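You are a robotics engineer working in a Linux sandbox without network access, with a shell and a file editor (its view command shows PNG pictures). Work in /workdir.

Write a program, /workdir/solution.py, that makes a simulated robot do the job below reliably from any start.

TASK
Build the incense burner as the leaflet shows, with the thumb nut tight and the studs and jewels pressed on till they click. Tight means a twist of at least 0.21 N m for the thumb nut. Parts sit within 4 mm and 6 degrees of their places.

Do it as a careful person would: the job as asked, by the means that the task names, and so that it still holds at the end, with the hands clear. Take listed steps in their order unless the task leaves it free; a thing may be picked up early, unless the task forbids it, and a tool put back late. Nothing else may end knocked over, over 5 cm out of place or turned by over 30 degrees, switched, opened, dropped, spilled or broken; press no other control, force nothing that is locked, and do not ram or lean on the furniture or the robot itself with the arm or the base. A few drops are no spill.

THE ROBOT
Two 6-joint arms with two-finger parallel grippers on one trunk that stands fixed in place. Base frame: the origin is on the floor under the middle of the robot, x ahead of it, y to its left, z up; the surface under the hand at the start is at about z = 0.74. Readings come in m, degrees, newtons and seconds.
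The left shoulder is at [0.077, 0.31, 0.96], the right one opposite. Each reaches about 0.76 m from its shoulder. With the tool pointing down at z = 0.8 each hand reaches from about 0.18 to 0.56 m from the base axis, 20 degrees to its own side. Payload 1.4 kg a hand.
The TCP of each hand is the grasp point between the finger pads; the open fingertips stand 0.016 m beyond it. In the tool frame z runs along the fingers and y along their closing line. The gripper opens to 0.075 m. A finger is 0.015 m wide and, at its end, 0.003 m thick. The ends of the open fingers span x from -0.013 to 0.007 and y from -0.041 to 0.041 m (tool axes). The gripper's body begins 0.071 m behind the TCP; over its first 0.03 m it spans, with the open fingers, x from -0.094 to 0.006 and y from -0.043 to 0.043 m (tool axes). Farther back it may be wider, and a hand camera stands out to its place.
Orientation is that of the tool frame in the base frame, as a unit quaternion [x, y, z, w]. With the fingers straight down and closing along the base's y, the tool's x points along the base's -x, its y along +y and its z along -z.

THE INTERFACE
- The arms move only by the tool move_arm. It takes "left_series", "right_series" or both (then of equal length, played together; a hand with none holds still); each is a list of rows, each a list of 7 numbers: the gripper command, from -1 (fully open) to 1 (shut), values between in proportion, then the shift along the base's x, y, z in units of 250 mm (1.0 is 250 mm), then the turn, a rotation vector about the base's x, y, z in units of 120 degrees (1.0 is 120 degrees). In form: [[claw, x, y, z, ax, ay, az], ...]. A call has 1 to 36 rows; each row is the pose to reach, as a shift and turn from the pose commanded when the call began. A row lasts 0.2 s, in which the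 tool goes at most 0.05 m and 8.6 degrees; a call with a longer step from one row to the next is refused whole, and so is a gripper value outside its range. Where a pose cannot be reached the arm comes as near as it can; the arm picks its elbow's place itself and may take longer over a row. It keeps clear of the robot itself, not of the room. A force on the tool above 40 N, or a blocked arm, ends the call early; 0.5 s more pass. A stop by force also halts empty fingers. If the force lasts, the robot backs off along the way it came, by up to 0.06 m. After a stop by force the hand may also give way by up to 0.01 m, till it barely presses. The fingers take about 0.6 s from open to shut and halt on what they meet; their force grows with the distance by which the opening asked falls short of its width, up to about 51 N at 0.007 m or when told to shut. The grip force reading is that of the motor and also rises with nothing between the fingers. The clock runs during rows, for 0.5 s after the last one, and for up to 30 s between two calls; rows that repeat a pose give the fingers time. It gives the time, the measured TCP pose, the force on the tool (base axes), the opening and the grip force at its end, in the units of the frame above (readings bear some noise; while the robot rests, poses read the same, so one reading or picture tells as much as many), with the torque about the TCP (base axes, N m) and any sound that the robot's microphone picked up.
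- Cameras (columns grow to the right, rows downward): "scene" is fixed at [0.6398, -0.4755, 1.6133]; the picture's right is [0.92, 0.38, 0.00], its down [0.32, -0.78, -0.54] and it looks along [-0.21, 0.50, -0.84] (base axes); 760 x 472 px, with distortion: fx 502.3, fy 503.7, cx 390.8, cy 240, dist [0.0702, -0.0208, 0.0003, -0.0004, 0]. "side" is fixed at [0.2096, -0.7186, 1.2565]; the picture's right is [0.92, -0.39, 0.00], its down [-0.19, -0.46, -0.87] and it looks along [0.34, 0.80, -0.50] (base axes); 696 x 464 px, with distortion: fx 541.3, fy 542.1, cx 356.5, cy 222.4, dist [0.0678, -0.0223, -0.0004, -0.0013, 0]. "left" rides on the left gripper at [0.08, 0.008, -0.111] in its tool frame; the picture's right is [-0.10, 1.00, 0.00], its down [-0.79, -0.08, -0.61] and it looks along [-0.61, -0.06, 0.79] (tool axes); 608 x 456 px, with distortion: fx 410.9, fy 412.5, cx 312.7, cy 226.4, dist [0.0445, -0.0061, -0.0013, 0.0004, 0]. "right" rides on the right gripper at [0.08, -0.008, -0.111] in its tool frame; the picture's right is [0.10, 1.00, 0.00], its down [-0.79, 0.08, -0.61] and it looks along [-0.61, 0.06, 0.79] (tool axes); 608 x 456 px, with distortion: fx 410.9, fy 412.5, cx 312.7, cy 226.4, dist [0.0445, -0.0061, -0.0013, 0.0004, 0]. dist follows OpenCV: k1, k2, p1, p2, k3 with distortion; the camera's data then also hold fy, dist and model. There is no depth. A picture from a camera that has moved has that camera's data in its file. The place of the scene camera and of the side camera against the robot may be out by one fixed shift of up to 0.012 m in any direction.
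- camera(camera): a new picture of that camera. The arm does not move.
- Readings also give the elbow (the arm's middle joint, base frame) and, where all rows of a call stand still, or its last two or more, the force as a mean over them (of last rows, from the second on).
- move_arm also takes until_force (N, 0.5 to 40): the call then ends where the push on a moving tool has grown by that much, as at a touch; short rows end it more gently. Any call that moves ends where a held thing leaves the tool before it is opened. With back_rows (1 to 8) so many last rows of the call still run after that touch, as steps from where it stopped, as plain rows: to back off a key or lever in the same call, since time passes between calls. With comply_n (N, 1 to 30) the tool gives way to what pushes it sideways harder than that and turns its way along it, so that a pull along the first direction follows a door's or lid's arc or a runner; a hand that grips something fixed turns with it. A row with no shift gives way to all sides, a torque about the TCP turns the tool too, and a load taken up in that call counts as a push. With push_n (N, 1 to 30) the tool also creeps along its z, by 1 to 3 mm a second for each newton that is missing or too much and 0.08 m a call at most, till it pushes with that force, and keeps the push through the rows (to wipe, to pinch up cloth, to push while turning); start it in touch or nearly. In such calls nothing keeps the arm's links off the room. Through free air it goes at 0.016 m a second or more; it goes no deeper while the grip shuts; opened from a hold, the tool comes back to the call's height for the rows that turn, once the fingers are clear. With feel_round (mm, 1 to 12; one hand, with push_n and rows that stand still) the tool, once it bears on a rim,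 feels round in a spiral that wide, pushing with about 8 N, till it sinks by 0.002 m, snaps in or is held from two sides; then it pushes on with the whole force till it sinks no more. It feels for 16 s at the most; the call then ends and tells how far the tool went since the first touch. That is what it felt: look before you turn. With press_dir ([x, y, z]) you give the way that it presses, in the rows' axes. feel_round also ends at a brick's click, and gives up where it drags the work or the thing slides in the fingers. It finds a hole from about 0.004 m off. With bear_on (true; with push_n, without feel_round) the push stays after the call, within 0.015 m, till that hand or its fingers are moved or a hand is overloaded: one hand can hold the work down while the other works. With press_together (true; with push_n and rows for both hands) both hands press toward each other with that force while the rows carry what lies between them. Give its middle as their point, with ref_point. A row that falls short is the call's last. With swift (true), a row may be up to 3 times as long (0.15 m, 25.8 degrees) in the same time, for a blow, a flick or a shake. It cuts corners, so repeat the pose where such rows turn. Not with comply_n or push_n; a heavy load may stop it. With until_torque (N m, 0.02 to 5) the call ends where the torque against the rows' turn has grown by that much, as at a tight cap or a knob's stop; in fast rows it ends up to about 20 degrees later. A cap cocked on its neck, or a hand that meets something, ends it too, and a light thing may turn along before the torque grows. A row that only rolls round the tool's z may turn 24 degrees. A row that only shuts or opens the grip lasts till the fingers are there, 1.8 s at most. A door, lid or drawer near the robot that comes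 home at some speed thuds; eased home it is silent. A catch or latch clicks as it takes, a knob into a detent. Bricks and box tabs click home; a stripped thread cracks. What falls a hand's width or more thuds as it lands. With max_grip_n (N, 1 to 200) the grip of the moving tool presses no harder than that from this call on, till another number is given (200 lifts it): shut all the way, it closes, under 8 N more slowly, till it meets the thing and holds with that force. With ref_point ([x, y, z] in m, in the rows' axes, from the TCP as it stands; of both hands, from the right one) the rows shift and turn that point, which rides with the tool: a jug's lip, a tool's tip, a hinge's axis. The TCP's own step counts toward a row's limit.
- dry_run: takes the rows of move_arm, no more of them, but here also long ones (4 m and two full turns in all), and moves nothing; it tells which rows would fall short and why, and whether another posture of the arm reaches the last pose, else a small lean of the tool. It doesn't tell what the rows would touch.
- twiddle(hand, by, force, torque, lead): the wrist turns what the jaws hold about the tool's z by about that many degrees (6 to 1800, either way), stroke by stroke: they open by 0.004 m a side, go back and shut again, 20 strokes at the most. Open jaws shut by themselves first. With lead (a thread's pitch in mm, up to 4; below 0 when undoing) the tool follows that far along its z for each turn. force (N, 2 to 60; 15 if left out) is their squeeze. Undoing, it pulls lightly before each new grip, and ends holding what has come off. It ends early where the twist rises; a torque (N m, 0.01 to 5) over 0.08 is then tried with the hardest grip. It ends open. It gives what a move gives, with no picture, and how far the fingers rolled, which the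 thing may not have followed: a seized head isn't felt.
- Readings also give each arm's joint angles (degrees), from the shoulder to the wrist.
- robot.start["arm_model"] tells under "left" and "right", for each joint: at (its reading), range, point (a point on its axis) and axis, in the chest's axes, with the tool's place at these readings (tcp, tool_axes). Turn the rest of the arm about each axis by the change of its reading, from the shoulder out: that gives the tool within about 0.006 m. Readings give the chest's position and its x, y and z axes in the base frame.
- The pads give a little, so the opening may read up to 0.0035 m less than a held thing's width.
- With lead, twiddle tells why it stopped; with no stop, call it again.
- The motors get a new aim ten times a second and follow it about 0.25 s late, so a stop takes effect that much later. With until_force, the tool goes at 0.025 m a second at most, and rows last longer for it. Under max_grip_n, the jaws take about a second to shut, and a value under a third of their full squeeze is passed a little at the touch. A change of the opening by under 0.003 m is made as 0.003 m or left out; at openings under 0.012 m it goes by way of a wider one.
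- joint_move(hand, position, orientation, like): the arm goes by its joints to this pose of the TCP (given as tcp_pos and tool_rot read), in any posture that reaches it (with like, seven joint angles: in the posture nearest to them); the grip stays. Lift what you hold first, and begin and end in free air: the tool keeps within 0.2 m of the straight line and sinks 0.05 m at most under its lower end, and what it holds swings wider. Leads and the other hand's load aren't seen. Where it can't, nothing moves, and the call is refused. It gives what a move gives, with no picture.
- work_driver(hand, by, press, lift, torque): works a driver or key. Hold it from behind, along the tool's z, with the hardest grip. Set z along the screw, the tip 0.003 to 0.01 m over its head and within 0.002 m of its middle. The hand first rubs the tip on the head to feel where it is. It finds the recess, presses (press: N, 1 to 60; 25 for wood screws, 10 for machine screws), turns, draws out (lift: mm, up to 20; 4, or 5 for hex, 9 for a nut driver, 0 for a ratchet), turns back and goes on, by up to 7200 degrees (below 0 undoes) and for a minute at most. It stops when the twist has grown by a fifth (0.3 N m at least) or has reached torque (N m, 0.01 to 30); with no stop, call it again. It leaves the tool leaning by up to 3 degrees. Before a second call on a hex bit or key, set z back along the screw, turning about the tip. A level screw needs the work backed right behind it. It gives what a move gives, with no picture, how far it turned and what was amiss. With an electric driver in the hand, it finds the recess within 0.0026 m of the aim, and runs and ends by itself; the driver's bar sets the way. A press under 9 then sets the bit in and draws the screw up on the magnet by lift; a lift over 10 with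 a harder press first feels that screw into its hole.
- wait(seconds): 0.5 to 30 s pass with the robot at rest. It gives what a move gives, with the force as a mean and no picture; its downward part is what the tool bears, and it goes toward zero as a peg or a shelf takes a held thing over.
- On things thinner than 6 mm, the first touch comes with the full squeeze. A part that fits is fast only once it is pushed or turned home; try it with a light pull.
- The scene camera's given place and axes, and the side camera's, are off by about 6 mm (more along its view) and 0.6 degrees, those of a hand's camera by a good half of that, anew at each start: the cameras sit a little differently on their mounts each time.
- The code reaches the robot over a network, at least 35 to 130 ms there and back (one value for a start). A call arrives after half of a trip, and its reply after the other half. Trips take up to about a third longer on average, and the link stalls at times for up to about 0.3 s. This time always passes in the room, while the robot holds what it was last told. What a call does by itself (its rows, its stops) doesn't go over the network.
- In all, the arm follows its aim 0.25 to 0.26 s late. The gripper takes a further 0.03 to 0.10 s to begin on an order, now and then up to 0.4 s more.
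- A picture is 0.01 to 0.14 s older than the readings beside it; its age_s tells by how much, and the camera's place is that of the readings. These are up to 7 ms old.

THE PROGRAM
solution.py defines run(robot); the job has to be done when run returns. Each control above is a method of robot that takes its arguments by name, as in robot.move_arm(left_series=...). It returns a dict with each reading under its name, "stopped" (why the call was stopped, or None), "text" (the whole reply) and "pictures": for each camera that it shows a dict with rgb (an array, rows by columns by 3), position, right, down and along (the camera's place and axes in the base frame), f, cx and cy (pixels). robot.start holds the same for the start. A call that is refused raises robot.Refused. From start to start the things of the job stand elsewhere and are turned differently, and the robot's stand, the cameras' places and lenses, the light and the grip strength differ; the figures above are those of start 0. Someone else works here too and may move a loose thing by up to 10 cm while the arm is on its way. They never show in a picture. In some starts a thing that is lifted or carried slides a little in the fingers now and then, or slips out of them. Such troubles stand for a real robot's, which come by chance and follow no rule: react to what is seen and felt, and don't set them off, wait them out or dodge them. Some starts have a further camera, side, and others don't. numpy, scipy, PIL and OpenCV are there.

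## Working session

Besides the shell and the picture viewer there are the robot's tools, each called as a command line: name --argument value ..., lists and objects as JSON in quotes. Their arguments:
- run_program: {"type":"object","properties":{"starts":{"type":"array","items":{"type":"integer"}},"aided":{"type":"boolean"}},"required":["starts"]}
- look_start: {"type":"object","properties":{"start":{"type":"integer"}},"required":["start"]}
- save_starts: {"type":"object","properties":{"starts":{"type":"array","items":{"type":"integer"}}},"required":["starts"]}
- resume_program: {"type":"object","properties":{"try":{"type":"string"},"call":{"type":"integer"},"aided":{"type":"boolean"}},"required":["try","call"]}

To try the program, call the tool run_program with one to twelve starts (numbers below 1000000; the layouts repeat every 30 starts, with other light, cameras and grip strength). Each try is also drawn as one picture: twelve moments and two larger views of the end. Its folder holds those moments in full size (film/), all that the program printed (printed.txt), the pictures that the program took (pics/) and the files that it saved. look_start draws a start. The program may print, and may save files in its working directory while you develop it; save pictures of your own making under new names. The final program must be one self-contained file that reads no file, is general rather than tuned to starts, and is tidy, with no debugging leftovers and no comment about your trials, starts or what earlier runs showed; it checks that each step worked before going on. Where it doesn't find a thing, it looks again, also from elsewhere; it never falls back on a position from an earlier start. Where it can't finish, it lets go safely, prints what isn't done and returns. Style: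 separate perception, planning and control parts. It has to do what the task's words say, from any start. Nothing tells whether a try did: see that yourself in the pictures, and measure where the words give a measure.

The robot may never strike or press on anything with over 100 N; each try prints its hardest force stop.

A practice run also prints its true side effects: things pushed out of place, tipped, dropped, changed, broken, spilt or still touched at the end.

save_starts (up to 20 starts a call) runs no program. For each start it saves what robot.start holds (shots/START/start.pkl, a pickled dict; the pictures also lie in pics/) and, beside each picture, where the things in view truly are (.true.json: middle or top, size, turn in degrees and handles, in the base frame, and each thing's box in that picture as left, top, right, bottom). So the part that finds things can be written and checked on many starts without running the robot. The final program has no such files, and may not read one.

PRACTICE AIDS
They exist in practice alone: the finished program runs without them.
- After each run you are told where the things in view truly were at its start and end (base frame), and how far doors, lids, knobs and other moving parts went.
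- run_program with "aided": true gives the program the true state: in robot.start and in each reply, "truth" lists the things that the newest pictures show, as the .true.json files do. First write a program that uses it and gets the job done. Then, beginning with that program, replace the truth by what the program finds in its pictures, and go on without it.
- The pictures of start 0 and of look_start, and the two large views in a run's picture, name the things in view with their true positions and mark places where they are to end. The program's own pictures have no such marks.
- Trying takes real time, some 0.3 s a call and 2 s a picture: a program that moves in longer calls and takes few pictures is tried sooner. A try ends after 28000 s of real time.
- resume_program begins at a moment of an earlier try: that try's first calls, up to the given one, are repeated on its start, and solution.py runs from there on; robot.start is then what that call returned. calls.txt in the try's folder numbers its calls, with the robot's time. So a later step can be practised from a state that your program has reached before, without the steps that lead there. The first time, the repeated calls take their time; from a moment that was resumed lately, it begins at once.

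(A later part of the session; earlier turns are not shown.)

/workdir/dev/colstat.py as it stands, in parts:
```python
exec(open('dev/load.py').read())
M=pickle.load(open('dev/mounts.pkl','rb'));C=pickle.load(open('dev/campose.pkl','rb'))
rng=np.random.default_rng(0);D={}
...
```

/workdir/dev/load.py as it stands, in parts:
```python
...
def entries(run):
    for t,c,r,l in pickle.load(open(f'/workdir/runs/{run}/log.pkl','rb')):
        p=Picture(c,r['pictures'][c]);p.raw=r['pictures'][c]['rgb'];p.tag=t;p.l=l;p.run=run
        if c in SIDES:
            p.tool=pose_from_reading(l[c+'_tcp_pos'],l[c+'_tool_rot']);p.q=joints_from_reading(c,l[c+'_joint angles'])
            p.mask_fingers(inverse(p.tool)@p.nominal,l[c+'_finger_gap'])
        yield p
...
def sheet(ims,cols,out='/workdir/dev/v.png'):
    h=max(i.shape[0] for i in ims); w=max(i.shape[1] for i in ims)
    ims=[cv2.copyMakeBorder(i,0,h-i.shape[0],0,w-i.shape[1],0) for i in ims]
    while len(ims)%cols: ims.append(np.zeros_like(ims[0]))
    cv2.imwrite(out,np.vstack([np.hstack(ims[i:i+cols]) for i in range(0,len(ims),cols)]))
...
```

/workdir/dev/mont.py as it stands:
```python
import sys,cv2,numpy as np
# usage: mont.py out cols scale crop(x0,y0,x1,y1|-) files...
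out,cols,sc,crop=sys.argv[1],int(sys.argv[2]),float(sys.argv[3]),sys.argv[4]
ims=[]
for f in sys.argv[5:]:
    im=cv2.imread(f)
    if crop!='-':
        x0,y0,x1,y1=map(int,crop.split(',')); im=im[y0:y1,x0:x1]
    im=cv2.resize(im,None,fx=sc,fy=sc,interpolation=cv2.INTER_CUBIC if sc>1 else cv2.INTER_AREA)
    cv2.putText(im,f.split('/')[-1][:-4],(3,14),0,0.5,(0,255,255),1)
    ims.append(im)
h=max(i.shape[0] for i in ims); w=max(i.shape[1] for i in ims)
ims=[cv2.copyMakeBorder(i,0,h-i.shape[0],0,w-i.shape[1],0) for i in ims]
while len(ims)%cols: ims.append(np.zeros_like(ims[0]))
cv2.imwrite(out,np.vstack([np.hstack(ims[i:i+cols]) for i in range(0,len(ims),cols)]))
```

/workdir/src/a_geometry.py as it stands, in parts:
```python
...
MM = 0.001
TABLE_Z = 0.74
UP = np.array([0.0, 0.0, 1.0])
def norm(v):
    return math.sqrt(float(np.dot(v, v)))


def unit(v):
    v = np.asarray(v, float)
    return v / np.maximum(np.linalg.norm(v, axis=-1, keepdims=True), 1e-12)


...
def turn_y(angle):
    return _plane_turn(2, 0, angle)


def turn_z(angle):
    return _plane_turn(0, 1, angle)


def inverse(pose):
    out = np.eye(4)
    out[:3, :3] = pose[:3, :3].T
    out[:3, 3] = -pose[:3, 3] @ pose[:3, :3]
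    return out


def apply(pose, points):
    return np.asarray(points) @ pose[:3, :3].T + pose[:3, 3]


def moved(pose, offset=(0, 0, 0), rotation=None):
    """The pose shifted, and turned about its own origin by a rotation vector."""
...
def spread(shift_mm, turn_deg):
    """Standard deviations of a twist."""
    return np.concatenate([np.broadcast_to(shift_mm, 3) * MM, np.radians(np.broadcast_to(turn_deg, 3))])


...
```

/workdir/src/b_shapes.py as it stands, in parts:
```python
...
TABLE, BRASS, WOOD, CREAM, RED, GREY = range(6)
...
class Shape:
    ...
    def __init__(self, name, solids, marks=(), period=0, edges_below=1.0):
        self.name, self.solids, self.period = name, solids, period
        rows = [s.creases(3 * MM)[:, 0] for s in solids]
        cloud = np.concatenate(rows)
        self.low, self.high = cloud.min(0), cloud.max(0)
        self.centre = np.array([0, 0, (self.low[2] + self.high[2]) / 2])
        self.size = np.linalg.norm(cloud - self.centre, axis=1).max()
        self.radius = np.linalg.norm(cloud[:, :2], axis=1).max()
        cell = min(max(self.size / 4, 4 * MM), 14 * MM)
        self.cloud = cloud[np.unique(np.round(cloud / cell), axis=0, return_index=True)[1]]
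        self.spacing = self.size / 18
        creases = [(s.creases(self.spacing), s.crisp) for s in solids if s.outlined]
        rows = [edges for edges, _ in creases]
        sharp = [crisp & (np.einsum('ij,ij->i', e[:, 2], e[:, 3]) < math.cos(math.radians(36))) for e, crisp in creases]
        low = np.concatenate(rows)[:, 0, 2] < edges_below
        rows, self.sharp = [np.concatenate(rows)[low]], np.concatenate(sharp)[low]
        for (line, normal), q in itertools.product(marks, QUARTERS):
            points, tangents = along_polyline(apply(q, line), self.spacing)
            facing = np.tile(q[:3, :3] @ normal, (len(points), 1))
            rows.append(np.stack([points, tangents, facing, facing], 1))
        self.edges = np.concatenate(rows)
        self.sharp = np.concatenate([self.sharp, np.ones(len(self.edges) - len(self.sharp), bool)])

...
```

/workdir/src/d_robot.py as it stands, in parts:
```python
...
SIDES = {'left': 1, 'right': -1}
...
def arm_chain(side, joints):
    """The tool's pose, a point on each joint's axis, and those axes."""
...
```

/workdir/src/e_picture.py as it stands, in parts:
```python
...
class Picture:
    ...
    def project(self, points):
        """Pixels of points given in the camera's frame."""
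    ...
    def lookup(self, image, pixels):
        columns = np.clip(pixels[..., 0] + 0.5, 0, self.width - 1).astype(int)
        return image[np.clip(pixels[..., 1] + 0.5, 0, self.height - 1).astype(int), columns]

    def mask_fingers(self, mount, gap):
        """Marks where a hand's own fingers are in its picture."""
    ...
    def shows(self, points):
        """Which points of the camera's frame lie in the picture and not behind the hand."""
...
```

run_program --starts '[0]' --aided true

```text
start 0: the program ran to its end; ended at 27 s after 40 calls; force stops 0; side effects: none; picture: runs/009_start0/film.png
truly, at the start (base frame, m): burner foot middle [0.5, 0.018, 0.822], turned -90.0 degrees; brass band middle [0.386, 0.267, 0.745], turned -54.0 degrees; turned bead middle [0.473, 0.218, 0.756], turned 84.0 degrees; brass band middle [0.468, 0.153, 0.745], turned -20.0 degrees; flared neck middle [0.617, 0.318, 0.752], turned -56.0 degrees; square capital middle [0.562, 0.174, 0.753], turned -98.0 degrees; thick washer middle [0.47, 0.327, 0.743], turned -98.0 degrees; burner body middle [0.483, -0.287, 0.79], turned 172.0 degrees; brass liner middle [0.687, -0.225, 0.758], turned -71.0 degrees; iron grate middle [0.323, -0.145, 0.75], turned -74.0 degrees; pierced lid middle [0.621, -0.117, 0.766], turned 13.0 degrees; thumb nut middle [0.395, 0.191, 0.747], turned -48.0 degrees; brass corner stud middle [0.463, -0.119, 0.749], turned -60.0 degrees; red jewel middle [0.344, 0.075, 0.746], turned 11.0 degrees; brass corner stud middle [0.629, -0.023, 0.749], turned 75.0 degrees; red jewel middle [0.339, -0.205, 0.746], turned -173.0 degrees
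truly, at the end (base frame, m): burner foot middle [0.5, 0.018, 0.822], turned -90.0 degrees; brass band middle [0.386, 0.267, 0.745], turned -54.0 degrees; turned bead middle [0.473, 0.218, 0.756], turned 84.0 degrees; brass band middle [0.468, 0.153, 0.745], turned -20.0 degrees; flared neck middle [0.617, 0.318, 0.752], turned -56.0 degrees; square capital middle [0.562, 0.174, 0.753], turned -98.0 degrees; thick washer middle [0.47, 0.327, 0.743], turned -98.0 degrees; burner body middle [0.483, -0.287, 0.79], turned 172.0 degrees; brass liner middle [0.687, -0.225, 0.758], turned -71.0 degrees; iron grate middle [0.323, -0.145, 0.75], turned -74.0 degrees; pierced lid middle [0.621, -0.117, 0.766], turned 13.0 degrees; thumb nut middle [0.395, 0.191, 0.747], turned -48.0 degrees; brass corner stud middle [0.463, -0.119, 0.749], turned -60.0 degrees; red jewel middle [0.344, 0.075, 0.746], turned 11.0 degrees; brass corner stud middle [0.629, -0.023, 0.749], turned 75.0 degrees; red jewel middle [0.339, -0.205, 0.746], turned -173.0 degrees
```

```bash
cd /workdir && cat runs/009_start0/out.txt | cut -c1-420; python3 dev/mont.py dev/v.png 3 0.7 - $(ls runs/009_start0/pics/*.png | tail -6)
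```

```text
every row is in reach
[array([ 0.2, -0.3, -0.4]), array([ 0.2,  0.3, -1.4])] None [2.8, 0.5, -0.4] 0.0262 []
every row is in reach
[array([-1.2,  1.6, -0.9]), array([ 0.2,  0.3, -1.5])] None [0.7, 0.2, 0.5] 0.0262 []
every row is in reach
[array([-1.1,  1.7, -1. ]), array([-1.5, -0.1, -0.8])] None [0.4, 0.2, 0.7] 0.0262 []
every row is in reach
[array([-1.2,  1.7, -1. ]), array([-2.2, -0.9, -1.4])] None [0.1, -1.2, 1.3] 0.0262 []
every row is in reach
[array([ 1.8,  4.7, -2.5]), array([-0.9, -3.4,  0.1])] None [-1.4, -3.0, 0.5] 0.0262 []
every row is in reach
[array([ 3.3,  7.8, -4.7]), array([-0. , -4. , -0.5])] None [-4.2, -3.3, 0.8] 0.0262 []
every row is in reach
[array([ 4.6, 10.2, -6.7]), array([-0.2, -5.3,  0.1])] None [-1.8, -5.0, 1.4] 0.0262 []
every row is in reach
[array([ 6.5, 14.1, -9.2]), array([-0.2, -6.4, -0.2])] None [-2.9, -4.5, 2.6] 0.0262 []
every row is in reach
[array([ 4.1, 11.2, -7.9]), array([ 0.8, -0.6, -3.4])] None [1.1, -0.9, -0.9] 0.0262 []
every row is in reach
[array([ 0.4,  5.7, -4.8]), array([ 0.7, -0.1, -1.9])] None [1.2, -0.2, -0.3] 0.0131 []
every row is in reach
[array([-0.2,  5.1, -4.4]), array([ 1.1,  1.6, -0.9])] None [1.2, 1.1, -1.2] 0.0131 []
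every row is in reach
[array([-0.2,  5.1, -4.4]), array([ 0.2,  1.4, -0.2])] None [0.1, 0.4, -0.6] 0.0026 []
every row is in reach
[array([-0.2,  5.1, -4.4]), array([-1.6, -0.1,  0.2])] None [-0.8, -1.1, -0.9] 0.0026 []
every row is in reach
[array([-0.2,  5.1, -4.4]), array([-2. , -1. ,  0.2])] None [-1.1, -0.6, 1.3] 0.0026 []
every row is in reach
[array([-0.2,  5.1, -4.4]), array([-1.8, -1.1,  0.2])] None [-0.9, -1.1, 1.1] 0.0026 []
every row is in reach
[array([-0.2,  5.1, -4.4]), array([-1.2, -0.8, -0.2])] None [-0.7, -0.7, -0.2] 0.0026 []
every row is in reach
[array([-0.2,  5. , -4.3]), array([ 1.6,  1.1, -0.5])] None [0.4, 0.0, -0.6] 0.0026 []
```

View /workdir/dev/v.png

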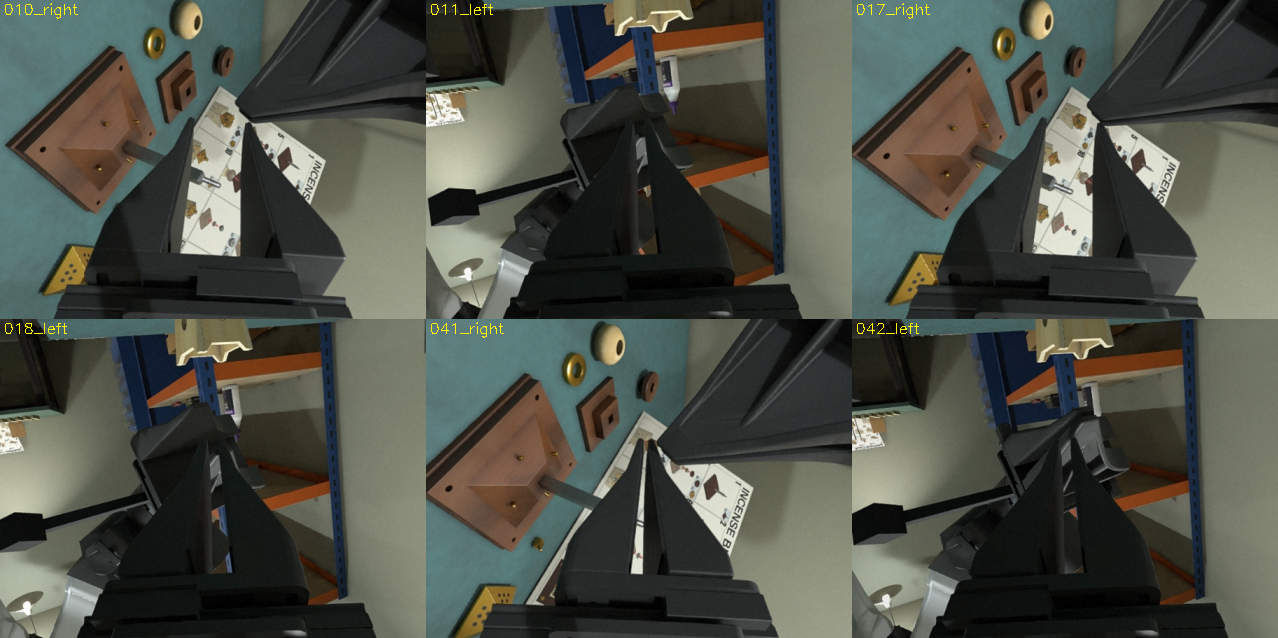

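```bash
cd /workdir
python3 - <<'E'
import json,glob,collections
c=collections.Counter()
for s in range(30):
    th={}
    for f in glob.glob(f'/workdir/shots/{s}/pics/*.true.json'):
        for t in json.load(open(f))['things']: th[t['name'],tuple(t['centre'])]=t
    for t in th.values():
        if t['tilt']: c[t['name'],t['tilt'],t['centre'][2]]+=1
        if t['tilt'] not in (0,145): print(s,t)
print(c)
E
cat >> src/d_robot.py <<'E'
def gravity_torques(side, joints):
    tool, points, axes = arm_chain(side, joints)
    centres = np.array([points[0], (points[1] + points[2]) / 2, (points[2] + points[3]) / 2, points[4],
                        apply(tool, [-0.044, 0, -0.136]), apply(tool, [-0.024, 0, -0.076])])
    weights = np.outer(LINK_MASSES, -9.81 * UP)
    return np.array([axes[j] @ np.cross(centres[j:] - points[j], weights[j:]).sum(0) for j in range(6)])


def _finger_balls():
    balls = []
    for z, back in ((14.8, -4.5), (11, -8), (6.5, -12), (1, -16.5), (-6, -22), (-15, -28), (-27, -36), (-43, -46),
                    (-59, -54)):
        radius = np.interp(-z, [-16, 11, 43, 59], [1.3, 3.75, 10.3, 12])
        count = math.ceil((6.4 - radius - back) / (1.3 * radius + 2)) + 1
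        balls += [(x, radius, z, radius) for x in np.linspace(6.4 - radius, back, count)]
    return np.array(balls) * MM


# The hand as balls (x, y, z, radius): one finger, then its rail, motor, and camera on its stalk.
FINGER_BALLS = _finger_balls()
PALM_BALLS = np.array([(x, y, -87, 17) for x in (-10, -33, -56, -79) for y in (-33, -11, 11, 33)]
                      + [(-44, 0, z, 35) for z in (-125, -160)]
                      + [(12, 0, -148, 11), (34, 0, -141, 11), (56, 0, -134, 11), (86, 0, -121, 28)]) * MM


def hand_balls(gap):
    finger = FINGER_BALLS + [0, gap / 2, 0, 0]
    return np.concatenate([finger, finger * [1, -1, 1, 1], PALM_BALLS])


def link_balls(points):
    """Balls round the upper arm, the forearm and the wrist."""
    centres = [a + (b - a) * u for a, b, steps in ((points[1], points[2], 4), (points[2], points[3], 5),
                                                   (points[3], points[4], 2)) for u in np.arange(1, steps + 1) / steps]
    return np.column_stack([centres, np.full(len(centres), 0.045)])


def carried(pose, balls):
    return np.column_stack([apply(pose, balls[:, :3]), balls[:, 3]])


E
sed -i 's/^WRIST_TO_TCP = .*/&\nLINK_MASSES = np.array([0.0, 1.2, 0.85, 0.46, 0.35, 0.6])\nJOINT_STIFFNESS = np.array([80.0, 80, 80, 10, 10, 10])  # N m per radian of the motors\nJOINT_SAG = np.array([0.04, 0.04, 0.06, 0.5, 0.8, 0.5])  # degrees per N m behind the encoders/' src/d_robot.py
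cat > src/f_detect.py <<'E'
# =============================================================================
# Perception: finding parts on the table
# =============================================================================

WORK_AREA = np.array([[0.14, -0.64], [0.84, 0.78]])

# Where each material lies in (log red/green, log blue/green), counted from the table's colour.
MATERIAL_CHROMA = {
    TABLE: [(-0.05, 0.02), (0.02, 0.02), (0.02, -0.03), (-0.05, -0.03)],
    BRASS: [(0.12, -0.36), (0.22, -1.6), (1.0, -1.6), (0.52, -0.62), (0.3, -0.42)],
    WOOD: [(0.36, -0.1), (0.58, -0.12), (0.8, -0.5), (0.68, -0.48), (0.5, -0.24)],
    CREAM: [(0.24, -0.16), (0.33, -0.16), (0.5, -0.48), (0.38, -0.46), (0.2, -0.27)],
    RED: [(0.75, 0.1), (2.4, 0.4), (2.4, -0.6), (0.95, -0.45)],
    GREY: [(0.14, 0.03), (0.3, 0.03), (0.3, -0.07), (0.14, -0.05)],
}

# How a part may lie: the angle of its axis from the vertical; the later ones only after a fall.
USUAL_TILTS = {'stud': (145, 90)}
FALLEN_TILTS = {'stud': (63,), 'jewel': (90, 128, 180), 'band': (90,), 'bead': (45, 90), 'neck': (45, 180),
                'capital': (40, 139, 180), 'nut': (40, 90, 180), 'body': (96.3, 180), 'liner': (62, 180),
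                'grate': (127, 180), 'lid': (58, 119)}


def _likeness_table():
    layers = []
    for corners in MATERIAL_CHROMA.values():
        outside = np.ones((300, 300), np.uint8)
        cv2.fillPoly(outside, [np.round((np.array(corners) + [0.5, 2.0]) * 100).astype(np.int32)], 0)
        layers.append(np.exp(-0.5 * (cv2.distanceTransform(outside, cv2.DIST_L2, 5) / 4.5) ** 2))
    return np.stack(layers, -1)


LIKENESS = _likeness_table()


def resting(shape, tilt, yaw):
    """The pose of a part that lies on the table with its middle over the origin."""
    pose = turn_z(yaw) @ turn_y(tilt)
    middle = apply(pose, shape.centre)
    return moved(pose, [-middle[0], -middle[1], TABLE_Z - apply(pose, shape.edges[:, 0])[:, 2].min()])


def lying_spread(shape, pose, shift_mm, turn_deg):
    """Covariance of a part that lies on the table; the spin of an upright round part does not count."""
    spins = shape.period or abs(pose[2, 2]) < 0.98
    return np.diag(spread([shift_mm, shift_mm, 0.2], [0.15, 0.15, turn_deg if spins else 0.1]) ** 2)


class TableView:
    """What a picture shows of the table top, in terms of materials."""

    DIRECTIONS = np.array([[math.cos(a), math.sin(a)] for a in np.arange(12) * math.pi / 6])

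    def __init__(self, picture, camera, blocked):
        self.picture, self.camera = picture, camera
        self.pixels = np.stack(np.meshgrid(np.arange(picture.width), np.arange(picture.height)), -1)
        self.rays = cv2.resize(picture.rays(self.pixels[::4, ::4] + 1.5), (picture.width, picture.height))
        ground = self.ground(self.rays)
        self.open = picture.shows(apply(inverse(camera), ground)) & ~blocked
        self.within = ((ground[..., :2] > WORK_AREA[0]) & (ground[..., :2] < WORK_AREA[1])).all(-1)
        logs = np.log(picture.rgb + 6)
        chroma = logs[..., ::2] - logs[..., 1:2]
        sample = chroma[self.open & self.within & (chroma[..., 0] < -0.07) & (np.abs(chroma[..., 1]) < 0.2)][::7]
        table = np.zeros(2)
        if len(sample) > 100:
            table = np.median(sample[sample[:, 0] < np.percentile(sample[:, 0], 15) + 0.08], 0)
        cells = np.clip((chroma - table + [0.505, 2.005]) * 100, 0, 299).astype(int)
        self.likeness = LIKENESS[cells[..., 1], cells[..., 0]]

    def ground(self, rays, level=TABLE_Z):
        sight = rays @ self.camera[:3, :3].T
        return self.camera[:3, 3] + sight * (level - self.camera[2, 3]) / np.minimum(sight[..., 2:], -0.02)

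    def to_pixels(self, points):
        return self.picture.project(apply(inverse(self.camera), points))

    def material(self, shape):
        return self.likeness[..., sorted({s.colour for s in shape.solids[:2 if shape.size < 0.05 else 1]})].max(-1)

    def colour_scores(self, material, clouds):
        """For each placed cloud: is it filled with the material, and is there bare table round it?"""
        pixels = self.to_pixels(clouds)
        hull = np.take_along_axis(pixels, (pixels @ self.DIRECTIONS.T).argmax(1)[..., None], 1)
        middle = (hull.max(1, keepdims=True) + hull.min(1, keepdims=True)) / 2
        border = np.concatenate([hull, (hull + np.roll(hull, 1, 1)) / 2], 1) - middle
        rings = ((material, np.concatenate([0.82 * border, 0.55 * border], 1)),
                 (self.likeness[..., TABLE], 1.12 * border + 2.5 * unit(border)))
        score = 1.0
        for image, offsets in rings:
            valid = self.picture.lookup(self.open, middle + offsets)
            total = (self.picture.lookup(image, middle + offsets) * valid).sum(1)
            score = score * total / np.maximum(valid.sum(1), 0.65 * valid.shape[1])
        return score

    def proposals(self, shape, tilts, wanted):
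        """Rough poses at which the colours suggest a part of this shape."""
        material = self.material(shape)
        seeds = self.pixels[self.open & self.within & (cv2.blur(material, (5, 5)) > (0.3 if shape.period else 0.1))]
        rays = self.picture.lookup(self.rays, seeds)
        cells = np.round(self.ground(rays)[:, :2] / (min(shape.radius, 0.05) / 5)) @ [1, 4096]
        rays = rays[np.unique(cells, return_index=True)[1]]
        found = []
        for tilt in tilts if len(rays) else ():
            span = shape.period if tilt in (0, 180) else 360
            for yaw in np.arange(0, span or 1, 45 if shape.size < 0.03 else 15 if span < 360 else 30):
                pose = resting(shape, tilt, yaw)
                cloud = apply(pose, shape.bulk)
                level = (cloud[:, 2].min() + cloud[:, 2].max()) / 2
                places = self.ground(rays, level) * [1, 1, 0]
                scores = self.colour_scores(material, places[:, None] + cloud)
                found += [(scores[i], moved(pose, places[i])) for i in np.flatnonzero(scores > 0.25)]
        kept = []
        for _, pose in sorted(found, key=lambda entry: -entry[0]):
            middle = apply(pose, shape.centre)
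            if len(kept) < wanted and all(norm(middle - apply(other, shape.centre)) > shape.radius for other in kept):
                kept.append(pose)
        return kept

    def cover(self, shape, pose):
        """Takes a part that has been recognised out of the search."""
        mask = np.zeros(self.open.shape, np.uint8)
        cv2.fillConvexPoly(mask, cv2.convexHull(self.to_pixels(apply(pose, shape.bulk)).astype(np.int32)), 1)
        self.open &= cv2.dilate(mask, np.ones((3, 3), np.uint8)) == 0


E
python3 - <<'E'
s=open('/workdir/src/b_shapes.py').read()
s=s.replace("""        self.spacing = self.size / 18
""","""        low = cloud[cloud[:, 2] < (0.04 if name == 'foot' else 1)]
        directions = np.array([(turn_z(a) @ turn_y(b))[:3, 2] for a in range(15, 360, 30) for b in (15, 70, 110, 165)])
        self.bulk = low[np.unique((low @ directions.T).argmax(0))]
        self.spacing = self.size / 18
""")
open('/workdir/src/b_shapes.py','w').write(s)
E
cat > dev/t5.py <<'E'
exec(open('dev/load.py').read())
M=pickle.load(open('dev/mounts.pkl','rb'));C=pickle.load(open('dev/campose.pkl','rb'))
run=sys.argv[1];ims=[]
for i,p in enumerate(entries(run)):
    if p.tag!='survey' or i in (1,): continue
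    if p.name in SIDES: p.mask_fingers(M[run,p.name],p.finger_gap);cam=p.tool@p.mount
    else: cam=p.nominal
    t0=time.time();v=TableView(p,cam,np.zeros((p.height,p.width),bool));t1=time.time()
    im=(v.likeness@np.array([(70,60,0),(0,200,255),(30,70,160),(170,220,230),(0,0,255),(255,130,130)])).clip(0,255).astype(np.uint8);im[~(v.open&v.within)]//=3
    n=0
    for s in SHAPES.values():
        for T in v.proposals(s,USUAL_TILTS.get(s.name,(0,))[:1],6):
            px=v.to_pixels(apply(T,s.bulk)).astype(np.int32);cv2.polylines(im,[cv2.convexHull(px)],True,(255,255,255));cv2.putText(im,s.name,tuple(px.max(0)),0,.4,(0,255,0));n+=1
    print(i,'%.2f %.2f'%(t1-t0,time.time()-t1),n);ims.append(cv2.resize(im,(530,400),interpolation=cv2.INTER_AREA))
sheet(ims,3)
E
python3 dev/t5.py 006_start21
```

```text
8 {'name': 'brass corner stud', 'centre': [0.352, -0.163, 0.747], 'size': [0.014, 0.014, 0.022], 'yaw': -19.0, 'tilt': 92, 'foot_top_z': [0.738, 0.755]}
Counter({('brass corner stud', 145, 0.749): 59, ('brass corner stud', 92, 0.747): 1})
0 0.09 1.62 75
2 0.05 0.47 53
3 0.05 0.51 59
4 0.05 0.53 63
5 0.05 0.29 49
13 0.05 0.54 62
14 0.05 0.77 62
15 0.05 0.52 58
16 0.06 0.42 52
```

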